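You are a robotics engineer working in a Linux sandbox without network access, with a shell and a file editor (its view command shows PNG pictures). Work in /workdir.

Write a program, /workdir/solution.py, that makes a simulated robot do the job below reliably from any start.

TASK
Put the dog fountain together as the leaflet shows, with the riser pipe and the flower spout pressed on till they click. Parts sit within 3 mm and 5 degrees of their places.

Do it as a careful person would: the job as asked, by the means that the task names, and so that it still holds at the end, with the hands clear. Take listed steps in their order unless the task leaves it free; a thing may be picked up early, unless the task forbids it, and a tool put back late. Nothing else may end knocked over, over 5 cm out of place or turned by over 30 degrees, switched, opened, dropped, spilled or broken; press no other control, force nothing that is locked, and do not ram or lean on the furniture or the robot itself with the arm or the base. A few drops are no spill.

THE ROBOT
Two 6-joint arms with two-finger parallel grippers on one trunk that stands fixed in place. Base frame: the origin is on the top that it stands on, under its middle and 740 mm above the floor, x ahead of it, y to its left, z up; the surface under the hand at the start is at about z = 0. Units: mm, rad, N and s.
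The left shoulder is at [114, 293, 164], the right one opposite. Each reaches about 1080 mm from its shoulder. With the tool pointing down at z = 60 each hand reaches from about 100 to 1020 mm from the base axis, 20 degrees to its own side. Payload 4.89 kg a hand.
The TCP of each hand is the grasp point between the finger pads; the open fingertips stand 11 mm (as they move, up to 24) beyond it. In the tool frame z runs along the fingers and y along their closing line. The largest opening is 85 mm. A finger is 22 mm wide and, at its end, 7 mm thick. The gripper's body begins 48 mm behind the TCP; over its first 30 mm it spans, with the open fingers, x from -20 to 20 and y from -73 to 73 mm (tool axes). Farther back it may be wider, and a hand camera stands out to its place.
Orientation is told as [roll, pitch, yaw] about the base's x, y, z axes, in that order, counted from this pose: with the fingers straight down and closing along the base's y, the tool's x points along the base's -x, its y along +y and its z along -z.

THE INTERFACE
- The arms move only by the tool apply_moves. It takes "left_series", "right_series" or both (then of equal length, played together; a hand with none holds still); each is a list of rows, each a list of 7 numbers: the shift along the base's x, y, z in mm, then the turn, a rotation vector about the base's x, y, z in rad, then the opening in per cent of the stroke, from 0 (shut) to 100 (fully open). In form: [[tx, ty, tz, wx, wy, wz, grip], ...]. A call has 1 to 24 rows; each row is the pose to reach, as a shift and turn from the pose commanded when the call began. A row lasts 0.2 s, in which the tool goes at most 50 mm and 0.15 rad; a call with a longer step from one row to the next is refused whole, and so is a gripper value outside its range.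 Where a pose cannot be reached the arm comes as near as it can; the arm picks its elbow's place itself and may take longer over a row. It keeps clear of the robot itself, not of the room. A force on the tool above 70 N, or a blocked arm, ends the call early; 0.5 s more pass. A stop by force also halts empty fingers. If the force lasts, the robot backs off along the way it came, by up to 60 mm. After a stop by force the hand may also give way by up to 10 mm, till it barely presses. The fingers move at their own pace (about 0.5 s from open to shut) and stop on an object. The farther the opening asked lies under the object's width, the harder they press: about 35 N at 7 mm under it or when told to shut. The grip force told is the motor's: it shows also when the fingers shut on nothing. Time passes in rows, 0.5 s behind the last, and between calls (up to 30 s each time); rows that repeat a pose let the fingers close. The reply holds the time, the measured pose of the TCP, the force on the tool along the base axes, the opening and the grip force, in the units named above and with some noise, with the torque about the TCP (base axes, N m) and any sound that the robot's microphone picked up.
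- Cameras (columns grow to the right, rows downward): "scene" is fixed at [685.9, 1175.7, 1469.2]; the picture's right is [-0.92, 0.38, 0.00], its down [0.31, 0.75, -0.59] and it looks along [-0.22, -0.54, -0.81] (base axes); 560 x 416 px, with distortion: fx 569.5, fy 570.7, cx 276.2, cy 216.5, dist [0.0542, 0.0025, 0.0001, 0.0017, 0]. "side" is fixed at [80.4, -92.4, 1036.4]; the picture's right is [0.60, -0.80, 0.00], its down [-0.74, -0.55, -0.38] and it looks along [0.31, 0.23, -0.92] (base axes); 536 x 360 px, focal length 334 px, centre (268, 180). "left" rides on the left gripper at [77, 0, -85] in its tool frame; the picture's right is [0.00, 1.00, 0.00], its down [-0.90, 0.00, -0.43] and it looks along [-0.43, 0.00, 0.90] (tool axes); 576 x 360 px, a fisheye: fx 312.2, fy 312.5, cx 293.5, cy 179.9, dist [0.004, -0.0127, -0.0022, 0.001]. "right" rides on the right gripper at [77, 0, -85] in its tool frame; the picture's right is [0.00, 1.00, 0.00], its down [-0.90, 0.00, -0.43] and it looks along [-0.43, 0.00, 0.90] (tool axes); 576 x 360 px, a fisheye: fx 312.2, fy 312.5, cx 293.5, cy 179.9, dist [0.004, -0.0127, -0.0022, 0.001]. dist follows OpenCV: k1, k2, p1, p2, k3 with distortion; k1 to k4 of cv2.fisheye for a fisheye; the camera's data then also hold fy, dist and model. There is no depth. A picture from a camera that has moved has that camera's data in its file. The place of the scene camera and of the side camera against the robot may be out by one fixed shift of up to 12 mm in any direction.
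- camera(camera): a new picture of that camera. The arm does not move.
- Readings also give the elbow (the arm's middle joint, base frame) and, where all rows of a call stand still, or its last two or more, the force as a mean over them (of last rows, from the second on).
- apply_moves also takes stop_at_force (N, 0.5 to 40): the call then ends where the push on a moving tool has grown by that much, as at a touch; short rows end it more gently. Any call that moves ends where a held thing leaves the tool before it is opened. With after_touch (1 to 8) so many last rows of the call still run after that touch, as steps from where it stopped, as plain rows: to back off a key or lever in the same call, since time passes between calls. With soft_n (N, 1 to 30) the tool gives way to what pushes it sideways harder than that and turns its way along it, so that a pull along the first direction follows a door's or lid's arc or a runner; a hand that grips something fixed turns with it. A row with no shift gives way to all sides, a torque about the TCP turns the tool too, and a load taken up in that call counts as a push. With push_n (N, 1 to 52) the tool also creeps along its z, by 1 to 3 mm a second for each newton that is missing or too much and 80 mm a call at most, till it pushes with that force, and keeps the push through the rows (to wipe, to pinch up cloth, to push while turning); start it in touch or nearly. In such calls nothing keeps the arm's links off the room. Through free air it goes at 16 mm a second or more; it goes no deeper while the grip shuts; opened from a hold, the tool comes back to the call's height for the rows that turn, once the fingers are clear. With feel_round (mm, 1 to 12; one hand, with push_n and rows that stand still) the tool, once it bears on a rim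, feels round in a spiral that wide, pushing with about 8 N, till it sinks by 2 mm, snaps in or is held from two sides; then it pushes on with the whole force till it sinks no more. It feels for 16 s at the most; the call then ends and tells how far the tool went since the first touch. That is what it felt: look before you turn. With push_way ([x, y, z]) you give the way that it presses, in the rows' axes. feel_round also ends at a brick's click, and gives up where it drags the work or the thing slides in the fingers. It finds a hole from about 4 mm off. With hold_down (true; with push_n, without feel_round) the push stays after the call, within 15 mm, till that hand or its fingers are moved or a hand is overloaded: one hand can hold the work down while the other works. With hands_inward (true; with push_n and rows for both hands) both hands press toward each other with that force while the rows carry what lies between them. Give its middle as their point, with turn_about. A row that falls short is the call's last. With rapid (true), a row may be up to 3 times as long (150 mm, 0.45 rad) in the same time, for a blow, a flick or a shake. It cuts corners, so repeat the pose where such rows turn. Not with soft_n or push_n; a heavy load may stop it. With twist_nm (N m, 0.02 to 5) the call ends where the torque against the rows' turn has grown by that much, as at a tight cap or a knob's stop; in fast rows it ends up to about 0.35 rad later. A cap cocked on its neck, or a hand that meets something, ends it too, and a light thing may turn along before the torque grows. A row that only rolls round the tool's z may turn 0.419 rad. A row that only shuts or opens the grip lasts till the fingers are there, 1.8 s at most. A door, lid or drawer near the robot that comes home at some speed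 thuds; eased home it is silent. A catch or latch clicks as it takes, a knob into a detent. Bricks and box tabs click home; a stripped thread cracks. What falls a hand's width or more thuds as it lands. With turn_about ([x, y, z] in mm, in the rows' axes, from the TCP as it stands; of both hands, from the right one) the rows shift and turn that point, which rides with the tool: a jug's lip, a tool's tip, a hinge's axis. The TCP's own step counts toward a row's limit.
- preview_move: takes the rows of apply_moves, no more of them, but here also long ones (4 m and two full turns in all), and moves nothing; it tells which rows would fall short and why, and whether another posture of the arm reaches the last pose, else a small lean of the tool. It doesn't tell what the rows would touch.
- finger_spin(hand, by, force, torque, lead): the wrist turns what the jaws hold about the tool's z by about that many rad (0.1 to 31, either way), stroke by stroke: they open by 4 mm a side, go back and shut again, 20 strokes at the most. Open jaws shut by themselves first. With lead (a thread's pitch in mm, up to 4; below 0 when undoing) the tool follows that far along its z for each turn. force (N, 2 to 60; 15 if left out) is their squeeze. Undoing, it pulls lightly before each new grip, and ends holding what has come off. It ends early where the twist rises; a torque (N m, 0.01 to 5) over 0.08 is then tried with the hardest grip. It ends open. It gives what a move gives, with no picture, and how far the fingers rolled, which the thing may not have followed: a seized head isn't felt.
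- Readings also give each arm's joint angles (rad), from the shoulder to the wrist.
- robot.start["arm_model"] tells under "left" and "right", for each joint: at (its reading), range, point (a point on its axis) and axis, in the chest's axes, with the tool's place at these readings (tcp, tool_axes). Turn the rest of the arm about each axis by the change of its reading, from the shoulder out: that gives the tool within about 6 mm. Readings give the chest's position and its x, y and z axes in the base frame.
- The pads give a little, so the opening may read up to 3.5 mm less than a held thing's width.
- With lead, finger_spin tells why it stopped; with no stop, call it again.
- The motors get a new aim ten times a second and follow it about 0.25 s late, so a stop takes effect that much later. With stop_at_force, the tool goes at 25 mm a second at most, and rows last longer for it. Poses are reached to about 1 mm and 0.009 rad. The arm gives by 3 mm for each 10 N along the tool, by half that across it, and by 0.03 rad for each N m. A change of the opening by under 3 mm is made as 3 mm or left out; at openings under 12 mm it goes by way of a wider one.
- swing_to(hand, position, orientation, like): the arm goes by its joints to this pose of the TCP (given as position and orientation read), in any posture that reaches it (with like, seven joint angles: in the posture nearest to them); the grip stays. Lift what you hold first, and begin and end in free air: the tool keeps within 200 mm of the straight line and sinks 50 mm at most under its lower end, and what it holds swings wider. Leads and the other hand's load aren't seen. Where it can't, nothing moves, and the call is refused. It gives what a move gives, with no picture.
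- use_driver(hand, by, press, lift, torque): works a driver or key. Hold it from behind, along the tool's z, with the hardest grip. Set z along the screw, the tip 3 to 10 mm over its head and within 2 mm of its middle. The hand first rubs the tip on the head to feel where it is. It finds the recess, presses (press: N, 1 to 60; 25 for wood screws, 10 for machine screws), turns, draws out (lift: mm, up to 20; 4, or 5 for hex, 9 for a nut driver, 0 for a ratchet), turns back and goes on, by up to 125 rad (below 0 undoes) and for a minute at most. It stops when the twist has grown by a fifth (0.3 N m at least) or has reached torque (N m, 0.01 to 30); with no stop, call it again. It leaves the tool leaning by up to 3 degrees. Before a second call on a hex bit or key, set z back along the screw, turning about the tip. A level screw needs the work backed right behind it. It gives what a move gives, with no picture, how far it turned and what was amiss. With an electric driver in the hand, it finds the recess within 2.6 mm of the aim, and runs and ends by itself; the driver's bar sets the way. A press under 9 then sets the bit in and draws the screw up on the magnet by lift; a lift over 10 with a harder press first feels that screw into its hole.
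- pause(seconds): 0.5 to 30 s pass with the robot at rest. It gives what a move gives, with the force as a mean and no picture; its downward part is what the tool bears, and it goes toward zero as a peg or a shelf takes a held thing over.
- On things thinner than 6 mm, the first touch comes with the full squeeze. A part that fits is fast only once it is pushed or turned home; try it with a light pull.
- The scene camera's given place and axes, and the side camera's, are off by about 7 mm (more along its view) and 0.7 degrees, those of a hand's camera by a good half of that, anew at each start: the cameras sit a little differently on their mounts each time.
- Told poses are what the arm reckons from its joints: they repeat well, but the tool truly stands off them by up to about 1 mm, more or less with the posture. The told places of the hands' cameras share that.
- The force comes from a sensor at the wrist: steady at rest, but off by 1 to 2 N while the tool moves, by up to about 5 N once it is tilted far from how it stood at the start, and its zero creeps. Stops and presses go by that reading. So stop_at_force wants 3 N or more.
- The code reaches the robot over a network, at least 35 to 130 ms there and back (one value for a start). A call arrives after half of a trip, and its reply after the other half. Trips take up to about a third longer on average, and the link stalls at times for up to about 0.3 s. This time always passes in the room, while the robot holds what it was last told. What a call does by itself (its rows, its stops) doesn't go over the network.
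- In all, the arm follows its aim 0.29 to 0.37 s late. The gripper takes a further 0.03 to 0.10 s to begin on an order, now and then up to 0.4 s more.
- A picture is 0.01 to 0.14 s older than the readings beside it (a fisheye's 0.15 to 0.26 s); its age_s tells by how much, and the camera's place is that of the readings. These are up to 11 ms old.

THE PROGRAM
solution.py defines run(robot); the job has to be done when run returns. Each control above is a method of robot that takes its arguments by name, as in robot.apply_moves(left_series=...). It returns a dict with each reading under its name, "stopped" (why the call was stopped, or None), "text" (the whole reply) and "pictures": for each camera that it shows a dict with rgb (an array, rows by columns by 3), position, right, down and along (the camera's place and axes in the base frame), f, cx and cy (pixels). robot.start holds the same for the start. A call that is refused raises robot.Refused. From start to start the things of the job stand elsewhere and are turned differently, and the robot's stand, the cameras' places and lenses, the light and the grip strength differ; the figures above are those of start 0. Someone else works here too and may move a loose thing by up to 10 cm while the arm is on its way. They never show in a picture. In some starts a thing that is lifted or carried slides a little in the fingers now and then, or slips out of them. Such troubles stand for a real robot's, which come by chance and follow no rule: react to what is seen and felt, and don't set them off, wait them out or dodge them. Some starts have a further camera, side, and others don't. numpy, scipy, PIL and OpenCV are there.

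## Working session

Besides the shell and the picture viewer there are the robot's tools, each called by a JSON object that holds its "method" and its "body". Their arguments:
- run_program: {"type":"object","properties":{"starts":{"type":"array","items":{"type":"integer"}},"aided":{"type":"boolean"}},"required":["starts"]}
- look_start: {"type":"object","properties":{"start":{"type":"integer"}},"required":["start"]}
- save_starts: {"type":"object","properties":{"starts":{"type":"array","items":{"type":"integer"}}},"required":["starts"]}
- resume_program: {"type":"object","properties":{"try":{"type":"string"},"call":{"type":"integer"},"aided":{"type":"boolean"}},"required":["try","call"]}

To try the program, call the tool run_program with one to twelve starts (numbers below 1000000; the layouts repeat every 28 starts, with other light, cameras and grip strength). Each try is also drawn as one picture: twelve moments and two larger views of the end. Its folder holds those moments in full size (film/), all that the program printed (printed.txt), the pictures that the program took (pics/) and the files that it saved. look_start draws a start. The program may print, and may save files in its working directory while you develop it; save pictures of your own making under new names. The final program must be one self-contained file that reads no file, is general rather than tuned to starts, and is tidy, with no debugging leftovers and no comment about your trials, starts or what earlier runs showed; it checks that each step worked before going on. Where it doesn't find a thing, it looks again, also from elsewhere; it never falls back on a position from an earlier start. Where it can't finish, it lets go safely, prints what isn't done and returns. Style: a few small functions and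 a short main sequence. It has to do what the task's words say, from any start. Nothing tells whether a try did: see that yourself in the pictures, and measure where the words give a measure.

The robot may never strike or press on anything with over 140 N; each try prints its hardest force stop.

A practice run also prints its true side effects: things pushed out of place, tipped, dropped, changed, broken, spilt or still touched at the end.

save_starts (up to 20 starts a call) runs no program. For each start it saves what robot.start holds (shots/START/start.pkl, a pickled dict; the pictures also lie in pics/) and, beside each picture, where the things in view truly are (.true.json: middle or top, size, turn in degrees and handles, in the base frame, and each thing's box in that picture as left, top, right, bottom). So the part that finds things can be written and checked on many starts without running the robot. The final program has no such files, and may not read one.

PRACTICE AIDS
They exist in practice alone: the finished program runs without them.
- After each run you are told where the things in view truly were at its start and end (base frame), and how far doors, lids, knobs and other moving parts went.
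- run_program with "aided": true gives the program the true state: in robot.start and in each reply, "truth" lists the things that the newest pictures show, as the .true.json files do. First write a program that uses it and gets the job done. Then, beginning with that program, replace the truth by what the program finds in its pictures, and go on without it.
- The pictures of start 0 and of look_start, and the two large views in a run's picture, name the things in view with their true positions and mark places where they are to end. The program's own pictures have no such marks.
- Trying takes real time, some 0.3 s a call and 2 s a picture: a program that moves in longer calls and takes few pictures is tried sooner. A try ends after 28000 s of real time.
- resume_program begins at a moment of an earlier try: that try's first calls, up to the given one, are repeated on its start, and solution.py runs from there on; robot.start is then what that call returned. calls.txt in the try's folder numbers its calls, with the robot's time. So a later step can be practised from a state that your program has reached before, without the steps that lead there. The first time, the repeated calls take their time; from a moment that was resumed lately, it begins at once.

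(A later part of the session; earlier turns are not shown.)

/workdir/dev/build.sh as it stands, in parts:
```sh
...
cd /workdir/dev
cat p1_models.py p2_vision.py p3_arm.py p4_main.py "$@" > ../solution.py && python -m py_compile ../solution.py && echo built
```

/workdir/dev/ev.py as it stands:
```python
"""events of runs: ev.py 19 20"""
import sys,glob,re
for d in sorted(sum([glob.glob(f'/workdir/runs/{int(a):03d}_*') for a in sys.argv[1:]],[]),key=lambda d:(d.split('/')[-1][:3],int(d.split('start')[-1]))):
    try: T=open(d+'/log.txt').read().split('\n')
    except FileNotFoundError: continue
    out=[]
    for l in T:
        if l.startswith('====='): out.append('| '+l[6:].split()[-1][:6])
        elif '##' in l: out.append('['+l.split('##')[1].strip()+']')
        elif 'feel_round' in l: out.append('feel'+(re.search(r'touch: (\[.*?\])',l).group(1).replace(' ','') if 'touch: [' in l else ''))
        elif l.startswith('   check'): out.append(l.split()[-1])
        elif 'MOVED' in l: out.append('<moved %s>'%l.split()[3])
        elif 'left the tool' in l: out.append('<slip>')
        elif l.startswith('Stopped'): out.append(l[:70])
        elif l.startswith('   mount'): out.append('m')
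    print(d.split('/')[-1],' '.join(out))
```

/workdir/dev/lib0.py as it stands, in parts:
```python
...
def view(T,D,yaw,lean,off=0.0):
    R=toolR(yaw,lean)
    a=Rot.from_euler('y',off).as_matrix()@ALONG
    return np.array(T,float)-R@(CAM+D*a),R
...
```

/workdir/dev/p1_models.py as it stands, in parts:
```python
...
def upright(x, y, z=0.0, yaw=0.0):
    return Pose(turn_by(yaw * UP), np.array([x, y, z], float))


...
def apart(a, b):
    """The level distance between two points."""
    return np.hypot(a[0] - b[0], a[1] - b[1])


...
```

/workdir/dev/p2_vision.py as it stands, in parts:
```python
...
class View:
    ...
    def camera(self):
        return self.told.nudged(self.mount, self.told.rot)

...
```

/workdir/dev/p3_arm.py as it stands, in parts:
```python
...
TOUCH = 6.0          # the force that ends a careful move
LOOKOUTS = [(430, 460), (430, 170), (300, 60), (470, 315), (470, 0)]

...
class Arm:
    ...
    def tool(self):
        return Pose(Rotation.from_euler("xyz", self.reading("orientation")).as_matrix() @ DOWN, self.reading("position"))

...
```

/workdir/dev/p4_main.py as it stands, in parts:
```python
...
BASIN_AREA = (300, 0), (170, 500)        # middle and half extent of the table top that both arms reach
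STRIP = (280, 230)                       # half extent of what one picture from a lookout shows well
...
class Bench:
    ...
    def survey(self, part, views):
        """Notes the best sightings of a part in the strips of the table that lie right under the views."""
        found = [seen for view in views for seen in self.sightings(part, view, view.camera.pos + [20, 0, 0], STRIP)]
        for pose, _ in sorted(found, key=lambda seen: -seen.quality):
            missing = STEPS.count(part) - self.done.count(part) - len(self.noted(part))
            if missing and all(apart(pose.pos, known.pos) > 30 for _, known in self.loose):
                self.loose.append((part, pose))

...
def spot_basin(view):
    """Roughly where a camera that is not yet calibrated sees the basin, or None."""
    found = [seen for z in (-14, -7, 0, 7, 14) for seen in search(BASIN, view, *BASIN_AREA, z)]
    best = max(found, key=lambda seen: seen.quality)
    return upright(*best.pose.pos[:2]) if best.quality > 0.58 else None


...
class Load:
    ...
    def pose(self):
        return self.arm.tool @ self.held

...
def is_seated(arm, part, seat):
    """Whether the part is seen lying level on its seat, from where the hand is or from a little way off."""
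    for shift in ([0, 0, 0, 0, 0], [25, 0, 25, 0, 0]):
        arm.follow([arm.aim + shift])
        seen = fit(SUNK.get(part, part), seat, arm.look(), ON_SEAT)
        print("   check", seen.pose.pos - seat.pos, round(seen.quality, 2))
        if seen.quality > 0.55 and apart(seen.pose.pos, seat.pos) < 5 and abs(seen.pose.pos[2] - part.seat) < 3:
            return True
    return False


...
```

```bash
cd /workdir/dev; python - <<'E'
def sub(f,a,b):
    s=open(f).read(); assert s.count(a)==1,(f,a,s.count(a)); open(f,'w').write(s.replace(a,b))
sub('p3_arm.py','[(430, 460), (430, 170), (300, 60), (470, 315), (470, 0)]','[(370, 460), (430, 170), (300, 60), (470, 315), (470, 0), (470, 540)]')
sub('p4_main.py','view.camera.pos + [20, 0, 0], STRIP)','(350, view.tool.pos[1]), STRIP)')
sub('p4_main.py','''*BASIN_AREA, z)]
    best = max(found, key=lambda seen: seen.quality)
    return upright(*best.pose.pos[:2]) if best.quality > 0.58 else None
''','''*BASIN_AREA, z) if seen.quality > 0.58]
    return upright(*max(found, key=lambda seen: seen.quality).pose.pos[:2]) if found else None
''')
sub('p4_main.py','if seen.quality > 0.55 and apart(seen.pose.pos, seat.pos) < 5','if seen.quality > 0.6 and apart(seen.pose.pos, seat.pos) < 5')
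E
./build.sh p9_dev.py; grep -h -B6 "<slip>\|left the tool" ../runs/024_start33/log.txt ../runs/023_start1[57]/log.txt | cut -c1-260; grep -h -A6 "raised Dropped" ../runs/024_start33/log.txt ../runs/023_start1[57]/log.txt | cut -c1-260
```

```text
built
      search 23 basin [([295.2, 143.0], -0.0, 0.98)] 0.0s
      search 23 basin [([295.3, 142.9], -0.0, 0.96)] 0.0s
 [59] look 24 look_afresh left t=107.5 at [203.6  561.7   99.7    0.9    0.24] gap 85.3 [([202.0, 559.0, 21.0], -81.0, 0, [0.0, 42.0])]
      search 24 pump [([202.2, 558.6], -0.0, 0.95), ([208.7, 540.5], -0.0, 0.42)] 0.0s
 [62] look 25 close_in left t=112.5 at [204.6  561.7   34.     0.9    0.24] gap 54.5 [([202.0, 559.0, 21.0], -81.0, 0, [0.0, 42.0])]
      fit pump [202.09 558.47   0.  ] yaw 0.900 tilt 0.000 q 0.98 in hand [-4.01 -0.12 34.01] 0.237
 [65] move t=117.8 {} at [327.3  475.7  159.5    0.67   0.24] gap 0.0 F [-0.7 -0.3  0.3] ['heard: thud', 'stopped in row 7 (left hand): the held thing left the tool; the commanded pose is now the measured one']
--
      search 63 drinking dish [([232.5, 141.7], -0.0, 0.94)] 0.0s
      search 63 riser's tip [([231.9, 141.4], -0.0, 0.84), ([226.4, 122.0], -0.0, 0.42)] 0.0s
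 [224] look 64 pick_up right t=363.6 at [ 382.6  -192.3    96.6    -0.22   -0.01] gap 85.1 [([382.0, -191.0, 17.0], 167.0, 0, [0.0, 33.0])]
      search 64 flower spout [([381.3, -191.9], 0.828, 1.0)] 0.2s
 [227] look 65 close_in right t=368.9 at [ 381.7  -192.     32.     -0.22   -0.01] gap 57.3 [([382.0, -191.0, 17.0], 167.0, 0, [0.0, 33.0])]
      fit flower spout [ 381.42 -191.48    0.  ] yaw 0.825 tilt 0.000 q 0.89 in hand [ 0.77  0.51 31.99] -0.012
 [229] move t=372.4 {} at [ 381.3  -192.1   119.9    -0.22   -0.01] gap 9.2 F [-0.6 -0.8 -0.3] ['stopped in row 5 (right hand): the held thing left the tool; the commanded pose is now the measured one']
--
      search 59 basin [([297.8, 136.5], -0.0, 0.98), ([297.8, 136.5], -0.0, 0.98)] 0.0s
      search 59 riser's tip [([299.1, 136.1], -0.0, 0.68)] 0.0s
 [236] look 60 pick_up right t=359.5 at [297.1  -96.    94.5    0.01   0.  ] gap 85.2 [([296.0, -95.0, 11.0], -93.0, 0, [0.0, 22.0])]
      search 60 drinking dish [([297.4, -95.4], -0.0, 1.0)] 0.0s
 [239] look 61 close_in right t=364.7 at [297.8  -95.7   29.5    0.01   0.  ] gap 46.4 [([296.0, -95.0, 11.0], -93.0, 0, [0.0, 22.0])]
      fit drinking dish [297.7  -95.18   0.  ] yaw -0.000 tilt 0.000 q 0.95 in hand [ 0.03  0.58 29.5 ] 0.002
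 [241] move t=368.0 {} at [297.3  -95.8  116.5    0.01   0.  ] gap 0.0 F [-0.9  0.2 -0.2] ['stopped in row 5 (right hand): the held thing left the tool; the commanded pose is now the measured one']
   ## bring_over raised Dropped()
 [69] look 26 install left t=122.3 at [327.4  475.3  224.8    0.67   0.24] gap 85.3 [([320.0, 538.0, 21.0], -83.0, 0, [0.0, 42.0])]
 [73] look 27 find_seat left t=125.6 at [295.1 143.  106.4   0.   -0. ] gap 85.3 [([320.0, 538.0, 21.0], -83.0, 0, [0.0, 42.0])]
      search 27 basin [([295.8, 142.9], -0.0, 0.99)] 0.0s
      search 27 basin [([295.9, 142.9], -0.0, 0.95)] 0.0s
 [75] look 28 look_afresh left t=129.3 at [324.   473.4   97.     0.97   0.  ] gap 85.3 [([320.0, 538.0, 21.0], -83.0, 0, [0.0, 42.0])]
      search 28 pump [([323.2, 500.1], -0.0, 0.2)] 0.0s
--
   ## bring_over raised Dropped()
 [233] look 66 install right t=377.3 at [ 381.1  -192.2   184.4    -0.22   -0.01] gap 85.1 [([381.0, -192.0, 17.0], 167.0, 0, [0.0, 33.0])]
 [237] look 67 find_seat right t=380.8 at [232.6  141.7  191.8    0.52   0.  ] gap 85.1 [([381.0, -192.0, 17.0], 167.0, 0, [0.0, 33.0])]
      search 67 drinking dish [([232.6, 142.0], -0.0, 0.93)] 0.0s
      search 67 riser's tip [([232.0, 141.4], -0.0, 0.84), ([213.2, 147.6], -0.0, 0.42)] 0.0s
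 [239] look 68 pick_up right t=384.4 at [ 380.6  -192.     97.2    -0.22   -0.  ] gap 85.1 [([381.0, -192.0, 17.0], 167.0, 0, [0.0, 33.0])]
      search 68 flower spout [([380.5, -192.7], 0.829, 1.0)] 0.2s
--
   ## bring_over raised Dropped()
 [245] look 62 install right t=372.9 at [297.   -95.8  181.7    0.01   0.  ] gap 84.8 [([297.0, -94.0, 11.0], -94.0, 0, [0.0, 22.0])]
 [249] look 63 find_seat right t=375.8 at [297.6  136.7  163.8    0.01   0.  ] gap 84.8 [([297.0, -94.0, 11.0], -94.0, 0, [0.0, 22.0])]
      search 63 basin [([297.9, 136.5], -0.0, 0.99), ([297.9, 136.5], -0.0, 0.99)] 0.0s
      search 63 riser's tip [([299.2, 136.3], -0.0, 0.9), ([301.5, 112.6], -0.0, 0.52)] 0.0s
 [251] look 64 pick_up right t=378.8 at [296.9  -95.9   94.1    0.01   0.  ] gap 84.8 [([297.0, -94.0, 11.0], -94.0, 0, [0.0, 22.0])]
      search 64 drinking dish [([297.7, -93.7], -0.0, 1.0)] 0.0s
```

{"method": "run_program", "body": {"starts": [34,35,36,37,38,39,40,41,42,43,44,45], "aided": true}}

```text
start 34: the program ran to its end; ended at 352 s after 229 calls; force stops 0; side effects: none; picture: runs/029_start34/film.png
truly, at the start (base frame, mm): fountain basin middle [280.0, 143.0, 39.0], turned -88.0 degrees; cordless pump middle [184.0, 545.0, 21.0], turned -99.0 degrees; foam sleeve middle [341.0, 543.0, 11.0], turned -121.0 degrees; filter plate middle [276.0, 386.0, 11.0], turned -88.0 degrees; carbon filter middle [489.0, 165.0, 9.0], turned 2.0 degrees; carbon filter middle [454.0, -14.0, 9.0], turned -12.0 degrees; drinking dish middle [277.0, -86.0, 11.0], turned -84.0 degrees; riser pipe middle [172.0, -235.0, 33.0], turned -164.0 degrees; flower spout middle [321.0, -272.0, 17.0], turned -173.0 degrees; leaflet middle [646.0, 48.0, 133.0],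 turned -83.0 degrees; clay flowerpot middle [665.0, 730.0, 44.0], turned 180.0 degrees
truly, at the end (base frame, mm): fountain basin middle [280.0, 143.0, 39.0], turned -88.0 degrees; cordless pump middle [280.0, 143.0, 30.0], turned -151.0 degrees; foam sleeve middle [280.0, 143.0, 26.0], turned -119.0 degrees; filter plate middle [280.0, 143.0, 56.0], turned -90.0 degrees; carbon filter middle [279.0, 91.0, 57.0], turned 90.0 degrees; carbon filter middle [280.0, 196.0, 57.0], turned -89.0 degrees; drinking dish middle [280.0, 143.0, 81.0], turned -55.0 degrees; riser pipe middle [280.0, 143.0, 72.0], turned 175.0 degrees; flower spout middle [280.0, 143.0, 112.0], turned -150.0 degrees; clay flowerpot middle [675.0, -410.0, 44.0], turned 180.0 degrees

start 35: the program ran to its end; ended at 368 s after 222 calls; force stops 0; side effects: none; picture: runs/029_start35/film.png
truly, at the start (base frame, mm): fountain basin middle [259.0, 144.0, 39.0], turned -98.0 degrees; cordless pump middle [222.0, 579.0, 21.0], turned -91.0 degrees; foam sleeve middle [406.0, 571.0, 11.0], turned -77.0 degrees; filter plate middle [293.0, 379.0, 11.0], turned -76.0 degrees; carbon filter middle [454.0, 217.0, 9.0], turned 21.0 degrees; carbon filter middle [451.0, 85.0, 9.0], turned 5.0 degrees; drinking dish middle [274.0, -86.0, 11.0], turned -92.0 degrees; riser pipe middle [201.0, -220.0, 33.0], turned -171.0 degrees; flower spout middle [393.0, -243.0, 17.0], turned -142.0 degrees; leaflet middle [630.0, 179.0, 133.0], turned -86.0 degrees; clay flowerpot middle [675.0, -410.0, 44.0], turned 180.0 degrees
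truly, at the end (base frame, mm): fountain basin middle [259.0, 144.0, 39.0], turned -98.0 degrees; cordless pump middle [259.0, 144.0, 30.0], turned -142.0 degrees; foam sleeve middle [258.0, 144.0, 26.0], turned -76.0 degrees; filter plate middle [258.0, 144.0, 56.0], turned -93.0 degrees; carbon filter middle [254.0, 92.0, 57.0], turned 87.0 degrees; carbon filter middle [261.0, 196.0, 57.0], turned -93.0 degrees; drinking dish middle [258.0, 144.0, 81.0], turned -64.0 degrees; riser pipe middle [259.0, 144.0, 72.0], turned 166.0 degrees; flower spout middle [259.0, 144.0, 112.0], turned -90.0 degrees; clay flowerpot middle [675.0, -410.0, 44.0], turned 180.0 degrees; leaflet middle [630.0, 179.0, 133.0], turned -86.0 degrees

start 36: the program ran to its end; ended at 407 s after 241 calls; force stops 0; side effects: none; picture: runs/029_start36/film.png
truly, at the start (base frame, mm): fountain basin middle [293.0, 145.0, 39.0], turned -93.0 degrees; cordless pump middle [265.0, 547.0, 21.0], turned -99.0 degrees; foam sleeve middle [398.0, 546.0, 11.0], turned -99.0 degrees; filter plate middle [281.0, 384.0, 11.0], turned -70.0 degrees; carbon filter middle [471.0, 235.0, 9.0], turned 16.0 degrees; carbon filter middle [470.0, 4.0, 9.0], turned 28.0 degrees; drinking dish middle [306.0, -75.0, 11.0], turned -91.0 degrees; riser pipe middle [265.0, -208.0, 33.0], turned -174.0 degrees; flower spout middle [448.0, -254.0, 17.0], turned -162.0 degrees; leaflet middle [641.0, 66.0, 133.0], turned -94.0 degrees
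truly, at the end (base frame, mm): fountain basin middle [213.0, 165.0, 39.0], turned -93.0 degrees; cordless pump middle [214.0, 165.0, 30.0], turned -131.0 degrees; foam sleeve middle [214.0, 165.0, 26.0], turned -104.0 degrees; filter plate middle [214.0, 165.0, 56.0], turned -92.0 degrees; carbon filter middle [216.0, 217.0, 57.0], turned -91.0 degrees; carbon filter middle [212.0, 112.0, 57.0], turned 89.0 degrees; drinking dish middle [214.0, 165.0, 81.0], turned -60.0 degrees; riser pipe middle [214.0, 165.0, 72.0], turned -143.0 degrees; flower spout middle [214.0, 165.0, 112.0], turned -148.0 degrees; clay flowerpot middle [675.0, -410.0, 44.0], turned 180.0 degrees

start 37: the program ran to its end; ended at 448 s after 281 calls; force stops 0; side effects: none; picture: runs/029_start37/film.png
truly, at the start (base frame, mm): fountain basin middle [282.0, 140.0, 39.0], turned -91.0 degrees; cordless pump middle [250.0, 558.0, 21.0], turned -77.0 degrees; foam sleeve middle [407.0, 551.0, 11.0], turned -112.0 degrees; filter plate middle [242.0, 398.0, 11.0], turned -87.0 degrees; carbon filter middle [408.0, 296.0, 9.0], turned -27.0 degrees; carbon filter middle [424.0, -42.0, 9.0], turned 29.0 degrees; drinking dish middle [266.0, -86.0, 11.0], turned -90.0 degrees; riser pipe middle [231.0, -269.0, 33.0], turned 148.0 degrees; flower spout middle [310.0, -287.0, 17.0], turned 160.0 degrees; leaflet middle [619.0, 184.0, 133.0], turned -83.0 degrees
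truly, at the end (base frame, mm): fountain basin middle [282.0, 140.0, 39.0], turned -91.0 degrees; cordless pump middle [282.0, 140.0, 30.0], turned -108.0 degrees; foam sleeve middle [282.0, 140.0, 26.0], turned -105.0 degrees; filter plate middle [281.0, 141.0, 56.0], turned -95.0 degrees; carbon filter middle [277.0, 89.0, 57.0], turned 85.0 degrees; carbon filter middle [286.0, 192.0, 57.0], turned -95.0 degrees; drinking dish middle [282.0, 140.0, 81.0], turned -61.0 degrees; riser pipe middle [282.0, 140.0, 72.0], turned 146.0 degrees; flower spout middle [282.0, 140.0, 112.0], turned -150.0 degrees; clay flowerpot middle [675.0, -410.0, 44.0], turned 180.0 degrees; leaflet middle [619.0, 184.0, 133.0], turned -83.0 degrees

start 38: the program ran to its end; ended at 340 s after 224 calls; force stops 0; side effects: none; picture: runs/029_start38/film.png
truly, at the start (base frame, mm): fountain basin middle [308.0, 129.0, 39.0], turned -90.0 degrees; cordless pump middle [190.0, 546.0, 21.0], turned -96.0 degrees; foam sleeve middle [385.0, 552.0, 11.0], turned -90.0 degrees; filter plate middle [259.0, 385.0, 11.0], turned -81.0 degrees; carbon filter middle [445.0, 346.0, 9.0], turned -10.0 degrees; carbon filter middle [466.0, 88.0, 9.0], turned 12.0 degrees; drinking dish middle [207.0, -97.0, 11.0], turned -91.0 degrees; riser pipe middle [318.0, -272.0, 33.0], turned -156.0 degrees; flower spout middle [434.0, -269.0, 17.0], turned -171.0 degrees; leaflet middle [643.0, 53.0, 133.0], turned -89.0 degrees
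truly, at the end (base frame, mm): fountain basin middle [308.0, 129.0, 39.0], turned -90.0 degrees; cordless pump middle [309.0, 129.0, 30.0], turned -151.0 degrees; foam sleeve middle [309.0, 129.0, 26.0], turned -89.0 degrees; filter plate middle [308.0, 129.0, 56.0], turned -90.0 degrees; carbon filter middle [309.0, 181.0, 57.0], turned -90.0 degrees; carbon filter middle [308.0, 77.0, 57.0], turned 90.0 degrees; drinking dish middle [309.0, 129.0, 81.0], turned -63.0 degrees; riser pipe middle [309.0, 129.0, 72.0], turned -128.0 degrees; flower spout middle [309.0, 129.0, 112.0], turned -150.0 degrees; clay flowerpot middle [675.0, -410.0, 44.0], turned -180.0 degrees

start 39: the program ran to its end; ended at 357 s after 239 calls; force stops 0; side effects: none; picture: runs/029_start39/film.png
truly, at the start (base frame, mm): fountain basin middle [291.0, 142.0, 39.0], turned -91.0 degrees; cordless pump middle [124.0, 532.0, 21.0], turned -70.0 degrees; foam sleeve middle [241.0, 553.0, 11.0], turned -113.0 degrees; filter plate middle [246.0, 375.0, 11.0], turned -68.0 degrees; carbon filter middle [494.0, 164.0, 9.0], turned -5.0 degrees; carbon filter middle [430.0, 83.0, 9.0], turned 6.0 degrees; drinking dish middle [296.0, -90.0, 11.0], turned -84.0 degrees; riser pipe middle [204.0, -257.0, 33.0], turned 178.0 degrees; flower spout middle [331.0, -250.0, 17.0], turned -157.0 degrees; leaflet middle [640.0, 130.0, 133.0], turned -87.0 degrees
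truly, at the end (base frame, mm): fountain basin middle [291.0, 142.0, 39.0], turned -91.0 degrees; cordless pump middle [291.0, 142.0, 30.0], turned -120.0 degrees; foam sleeve middle [291.0, 142.0, 26.0], turned -149.0 degrees; filter plate middle [292.0, 142.0, 56.0], turned -90.0 degrees; carbon filter middle [292.0, 90.0, 57.0], turned 91.0 degrees; carbon filter middle [292.0, 194.0, 57.0], turned -90.0 degrees; drinking dish middle [291.0, 142.0, 81.0], turned -55.0 degrees; riser pipe middle [291.0, 142.0, 72.0], turned 154.0 degrees; flower spout middle [291.0, 142.0, 112.0], turned -149.0 degrees; clay flowerpot middle [675.0, -410.0, 44.0], turned 180.0 degrees

start 40: the program ran to its end; ended at 380 s after 235 calls; force stops 0; side effects: none; picture: runs/029_start40/film.png
truly, at the start (base frame, mm): fountain basin middle [288.0, 145.0, 39.0], turned -87.0 degrees; cordless pump middle [268.0, 583.0, 21.0], turned -114.0 degrees; foam sleeve middle [464.0, 508.0, 11.0], turned -89.0 degrees; filter plate middle [289.0, 389.0, 11.0], turned -76.0 degrees; carbon filter middle [440.0, 285.0, 9.0], turned -15.0 degrees; carbon filter middle [485.0, -9.0, 9.0], turned 19.0 degrees; drinking dish middle [305.0, -99.0, 11.0], turned -89.0 degrees; riser pipe middle [284.0, -235.0, 33.0], turned -164.0 degrees; flower spout middle [413.0, -265.0, 17.0], turned 163.0 degrees; clay flowerpot middle [665.0, 730.0, 44.0], turned 180.0 degrees; leaflet middle [658.0, 171.0, 133.0], turned -92.0 degrees
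truly, at the end (base frame, mm): fountain basin middle [289.0, 145.0, 39.0], turned -88.0 degrees; cordless pump middle [289.0, 145.0, 30.0], turned -146.0 degrees; foam sleeve middle [289.0, 145.0, 26.0], turned -86.0 degrees; filter plate middle [289.0, 145.0, 56.0], turned -89.0 degrees; carbon filter middle [288.0, 93.0, 57.0], turned 90.0 degrees; carbon filter middle [288.0, 197.0, 57.0], turned -90.0 degrees; drinking dish middle [289.0, 145.0, 81.0], turned -64.0 degrees; riser pipe middle [289.0, 145.0, 72.0], turned -131.0 degrees; flower spout middle [289.0, 145.0, 112.0], turned -150.0 degrees; clay flowerpot middle [675.0, -410.0, 44.0], turned 180.0 degrees

start 41: the program ran to its end; ended at 360 s after 223 calls; force stops 0; side effects: none; picture: runs/029_start41/film.png
truly, at the start (base frame, mm): fountain basin middle [268.0, 141.0, 39.0], turned -90.0 degrees; cordless pump middle [195.0, 553.0, 21.0], turned -108.0 degrees; foam sleeve middle [407.0, 537.0, 11.0], turned -89.0 degrees; filter plate middle [281.0, 372.0, 11.0], turned -87.0 degrees; carbon filter middle [466.0, 226.0, 9.0], turned -10.0 degrees; carbon filter middle [472.0, 45.0, 9.0], turned 5.0 degrees; drinking dish middle [297.0, -87.0, 11.0], turned -96.0 degrees; riser pipe middle [278.0, -239.0, 33.0], turned 167.0 degrees; flower spout middle [374.0, -276.0, 17.0], turned 163.0 degrees; leaflet middle [648.0, 245.0, 133.0], turned -93.0 degrees; clay flowerpot middle [675.0, -410.0, 44.0], turned -180.0 degrees; clay flowerpot middle [665.0, 730.0, 44.0], turned -180.0 degrees
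truly, at the end (base frame, mm): fountain basin middle [268.0, 141.0, 39.0], turned -90.0 degrees; foam sleeve middle [269.0, 141.0, 26.0], turned -91.0 degrees; filter plate middle [269.0, 141.0, 56.0], turned -90.0 degrees; carbon filter middle [269.0, 193.0, 57.0], turned -89.0 degrees; carbon filter middle [268.0, 89.0, 57.0], turned 90.0 degrees; drinking dish middle [268.0, 141.0, 81.0], turned -67.0 degrees; riser pipe middle [269.0, 141.0, 72.0], turned -166.0 degrees; flower spout middle [269.0, 141.0, 112.0], turned -149.0 degrees; clay flowerpot middle [675.0, -410.0, 44.0], turned -180.0 degrees; leaflet middle [648.0, 245.0, 133.0], turned -93.0 degrees

start 42: the program ran to its end; ended at 411 s after 262 calls; force stops 0; side effects: none; picture: runs/029_start42/film.png
truly, at the start (base frame, mm): fountain basin middle [300.0, 136.0, 39.0], turned -86.0 degrees; cordless pump middle [243.0, 568.0, 21.0], turned -93.0 degrees; foam sleeve middle [376.0, 573.0, 11.0], turned -91.0 degrees; filter plate middle [270.0, 374.0, 11.0], turned -71.0 degrees; carbon filter middle [443.0, 196.0, 9.0], turned -4.0 degrees; carbon filter middle [471.0, -25.0, 9.0], turned -11.0 degrees; drinking dish middle [295.0, -85.0, 11.0], turned -90.0 degrees; riser pipe middle [332.0, -248.0, 33.0], turned 161.0 degrees; flower spout middle [468.0, -199.0, 17.0], turned -169.0 degrees; clay flowerpot middle [665.0, 730.0, 44.0], turned 180.0 degrees; leaflet middle [617.0, 270.0, 133.0], turned -93.0 degrees
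truly, at the end (base frame, mm): fountain basin middle [300.0, 136.0, 39.0], turned -86.0 degrees; cordless pump middle [301.0, 136.0, 30.0], turned -137.0 degrees; foam sleeve middle [301.0, 136.0, 26.0], turned -104.0 degrees; filter plate middle [301.0, 136.0, 56.0], turned -90.0 degrees; carbon filter middle [301.0, 85.0, 57.0], turned 90.0 degrees; carbon filter middle [301.0, 189.0, 57.0], turned -90.0 degrees; drinking dish middle [301.0, 136.0, 81.0], turned -62.0 degrees; riser pipe middle [301.0, 136.0, 72.0], turned -172.0 degrees; flower spout middle [301.0, 136.0, 112.0], turned -151.0 degrees; leaflet middle [617.0, 270.0, 133.0], turned -93.0 degrees; clay flowerpot middle [675.0, -410.0, 44.0], turned 180.0 degrees

start 43: the program ran to its end; ended at 371 s after 240 calls; force stops 0; side effects: none; picture: runs/029_start43/film.png
truly, at the start (base frame, mm): fountain basin middle [232.0, 143.0, 39.0], turned -85.0 degrees; cordless pump middle [229.0, 575.0, 21.0], turned -68.0 degrees; foam sleeve middle [327.0, 538.0, 11.0], turned -97.0 degrees; filter plate middle [259.0, 372.0, 11.0], turned -84.0 degrees; carbon filter middle [414.0, 271.0, 9.0], turned 17.0 degrees; carbon filter middle [401.0, 125.0, 9.0], turned -18.0 degrees; drinking dish middle [227.0, -95.0, 11.0], turned -87.0 degrees; riser pipe middle [179.0, -232.0, 33.0], turned 177.0 degrees; flower spout middle [382.0, -191.0, 17.0], turned 167.0 degrees; leaflet middle [610.0, 95.0, 133.0], turned -89.0 degrees; clay flowerpot middle [615.0, 730.0, 44.0], turned 180.0 degrees
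truly, at the end (base frame, mm): fountain basin middle [232.0, 143.0, 39.0], turned -85.0 degrees; cordless pump middle [232.0, 143.0, 30.0], turned -104.0 degrees; foam sleeve middle [232.0, 143.0, 26.0], turned -101.0 degrees; filter plate middle [233.0, 142.0, 56.0], turned -90.0 degrees; carbon filter middle [233.0, 195.0, 57.0], turned -90.0 degrees; carbon filter middle [232.0, 90.0, 57.0], turned 90.0 degrees; drinking dish middle [232.0, 143.0, 81.0], turned -61.0 degrees; riser pipe middle [232.0, 143.0, 72.0], turned 152.0 degrees; flower spout middle [232.0, 143.0, 112.0], turned -151.0 degrees; clay flowerpot middle [625.0, -410.0, 44.0], turned 180.0 degrees

start 44: the program ran to its end; ended at 690 s after 424 calls; force stops 0; side effects: none; picture: runs/029_start44/film.png
truly, at the start (base frame, mm): fountain basin middle [300.0, 137.0, 39.0], turned -89.0 degrees; cordless pump middle [194.0, 578.0, 21.0], turned -123.0 degrees; foam sleeve middle [469.0, 428.0, 11.0], turned -97.0 degrees; filter plate middle [295.0, 378.0, 11.0], turned -78.0 degrees; carbon filter middle [463.0, 292.0, 9.0], turned 3.0 degrees; carbon filter middle [476.0, 85.0, 9.0], turned 22.0 degrees; drinking dish middle [252.0, -88.0, 11.0], turned -93.0 degrees; riser pipe middle [320.0, -272.0, 33.0], turned -148.0 degrees; flower spout middle [422.0, -260.0, 17.0], turned -178.0 degrees; leaflet middle [639.0, 213.0, 133.0], turned -84.0 degrees; clay flowerpot middle [675.0, -410.0, 44.0], turned -180.0 degrees
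truly, at the end (base frame, mm): fountain basin middle [300.0, 137.0, 39.0], turned -89.0 degrees; cordless pump middle [506.0, 521.0, 21.0], turned -136.0 degrees; foam sleeve middle [510.0, 515.0, 31.0], turned -60.0 degrees; filter plate middle [295.0, 378.0, 11.0], turned -78.0 degrees; carbon filter middle [463.0, 292.0, 9.0], turned 3.0 degrees; carbon filter middle [476.0, 85.0, 9.0], turned 22.0 degrees; drinking dish middle [252.0, -88.0, 11.0], turned -93.0 degrees; riser pipe middle [320.0, -272.0, 33.0], turned -148.0 degrees; flower spout middle [422.0, -260.0, 17.0], turned -178.0 degrees; clay flowerpot middle [675.0, -410.0, 44.0], turned -180.0 degrees; leaflet middle [639.0, 213.0, 133.0], turned -84.0 degrees
Stopped, since the foam sleeve could not be put in. Not done: foam sleeve, riser pipe, filter plate, carbon filter, carbon filter, drinking dish, flower spout

start 45: the program ran to its end; ended at 360 s after 232 calls; force stops 0; side effects: none; picture: runs/029_start45/film.png
truly, at the start (base frame, mm): fountain basin middle [297.0, 136.0, 39.0], turned -94.0 degrees; cordless pump middle [138.0, 548.0, 21.0], turned -56.0 degrees; foam sleeve middle [468.0, 552.0, 11.0], turned -55.0 degrees; filter plate middle [255.0, 374.0, 11.0], turned -76.0 degrees; carbon filter middle [426.0, 339.0, 9.0], turned -14.0 degrees; carbon filter middle [450.0, 72.0, 9.0], turned 6.0 degrees; drinking dish middle [296.0, -95.0, 11.0], turned -93.0 degrees; riser pipe middle [152.0, -213.0, 33.0], turned 163.0 degrees; flower spout middle [357.0, -250.0, 17.0], turned -152.0 degrees; leaflet middle [622.0, 249.0, 133.0], turned -80.0 degrees
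truly, at the end (base frame, mm): fountain basin middle [297.0, 136.0, 39.0], turned -94.0 degrees; foam sleeve middle [297.0, 136.0, 26.0], turned -47.0 degrees; filter plate middle [296.0, 137.0, 56.0], turned -90.0 degrees; carbon filter middle [296.0, 85.0, 57.0], turned 90.0 degrees; carbon filter middle [297.0, 189.0, 57.0], turned -90.0 degrees; drinking dish middle [296.0, 137.0, 81.0], turned -65.0 degrees; riser pipe middle [297.0, 137.0, 72.0], turned 124.0 degrees; flower spout middle [297.0, 137.0, 112.0], turned -150.0 degrees; leaflet middle [622.0, 249.0, 133.0], turned -80.0 degrees; clay flowerpot middle [675.0, -410.0, 44.0], turned 180.0 degrees
```

```bash
cd /workdir/dev; ls; wc -l p*.py; python ev.py 29 | head -150
```

```text
ba.py
ba2.py
ba3.py
build.sh
ev.py
exp1.py
exp2.py
fshape.py
geo.py
lib0.py
lv.py
mkx.py
mont.py
p1_models.py
p2_vision.py
p3_arm.py
p4_main.py
p4_old.txt
p4_old2.txt
p9_dev.py
r2.py
rect.py
rz.py
slides.py
st.pkl
st2.pkl
t10.py
t11.py
t12.py
t13.py
t14.py
t15.py
t16.py
t17.py
t18.py
t19.py
t2.py
t20.py
t21.py
t22.py
t23.py
t24.py
t3.py
t4.py
t5.py
t6.py
t7.py
t8.py
t9.py
th.py
tv.py
v23
x1.py
x_harness.py
xa.txt
xb.txt
z.py
  193 p1_models.py
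  221 p2_vision.py
  132 p3_arm.py
  478 p4_main.py
   99 p9_dev.py
 1123 total
029_start34 m m | pump 0.96 | sleeve 1.0 | pipe 0.97 | plate 0.84 | filter 1.0 | filter 1.0 | dish 0.94 | spout 1.0
029_start35 m m | pump 0.98 | sleeve 1.0 | pipe 1.0 | plate 0.82 | filter feel[-1.1,1.0,-5.9] 1.0 | filter 0.98 | dish 0.85 | spout 1.0
029_start36 <moved basin> m m m | pump 0.98 | sleeve 1.0 | pipe 1.0 | plate 0.92 | filter feel[-1.6,1.1,-6.0] 1.0 | filter 1.0 | dish feel[0.8,1.8,0.0] 0.82 | spout 1.0
029_start37 m m | pump 0.96 | sleeve 1.0 | pipe 0.97 | plate feel[-3.2,0.8,-34.9] 0.54 0.54 [is_seated failed] [take_out] [put_back] feel[-2.1,0.1,-16.3] <moved pump> <moved pipe> feel[-0.9,-0.7,-35.8] <moved pump> <moved pipe> 0.6 | filter [pick_up failed] feel[0.8,1.6,-5.4] 1.0 | filter 1.0 | dish 0.89 | spout 0.99
029_start38 m m | pump 0.88 | sleeve 1.0 | pipe 0.99 | plate 0.89 | filter 1.0 | filter 1.0 | dish 0.87 | spout 1.0
029_start39 m m | pump 0.94 | sleeve 0.98 | pipe 0.99 | plate 0.91 | filter 1.0 | filter 1.0 | dish 0.88 | spout 1.0
029_start40 m m | pump 1.0 | sleeve 1.0 | pipe 0.99 | plate 0.9 | filter feel[-0.1,-0.1,0.0] 1.0 | filter 1.0 | dish [pick_up failed] [pick_up failed] 0.82 | spout 1.0
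029_start41 m m | pump 0.92 | sleeve 1.0 | pipe 0.99 | plate 0.86 | filter 1.0 | filter 1.0 | dish 0.88 | spout 1.0
029_start42 m m | pump <slip> [bring_over raised Dropped()] 0.96 | sleeve 0.28 0.41 [is_seated failed] [nudge] 0.4 0.43 [is_seated failed] [nudge] 1.0 | pipe 1.0 | plate 0.88 | filter 1.0 | filter feel[-0.3,1.6,-5.5] 1.0 | dish 0.88 | spout 1.0
029_start43 m m | pump 0.98 | sleeve 1.0 | pipe 0.99 | plate 0.88 | filter 1.0 | filter 1.0 | dish [pick_up failed] [pick_up failed] 0.88 | spout 1.0
029_start44 m m | pump 0.98 | sleeve [pick_up failed] [pick_up failed] <moved pump> 0.23 0.32 [is_seated failed] [nudge] 0.43 0.45 [is_seated failed] [nudge] 0.14 0.24 [is_seated failed] [nudge] 0.24 0.42 [is_seated failed] [nudge] 0.16 0.22 [is_seated failed] [take_out] [put_back] <moved pump> [sight_seat failed] [sight_seat failed] [sight_seat failed] [sight_seat failed] [pick_up failed] [sight_seat failed] [sight_seat failed] [sight_seat failed] [sight_seat failed] [pick_up failed] [sight_seat failed] [sight_seat failed] [sight_seat failed] [sight_seat failed] [pick_up failed] [sight_seat failed] [sight_seat failed] [sight_seat failed] [sight_seat failed] [pick_up failed] [sight_seat failed] [sight_seat failed] [sight_seat failed] [sight_seat failed] [pick_up failed] [sight_seat failed] [sight_seat failed] [sight_seat failed] [sight_seat failed] [pick_up failed] [sight_seat failed] [sight_seat failed] [sight_seat failed] [sight_seat failed] [pick_up failed] Stopped, since the foam sleeve could not be put in. Not done: foam sle
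029_start45 m m | pump 0.8 | sleeve 1.0 | pipe 0.99 | plate 0.8 | filter 1.0 | filter 0.98 | dish 0.84 | spout 1.0
```

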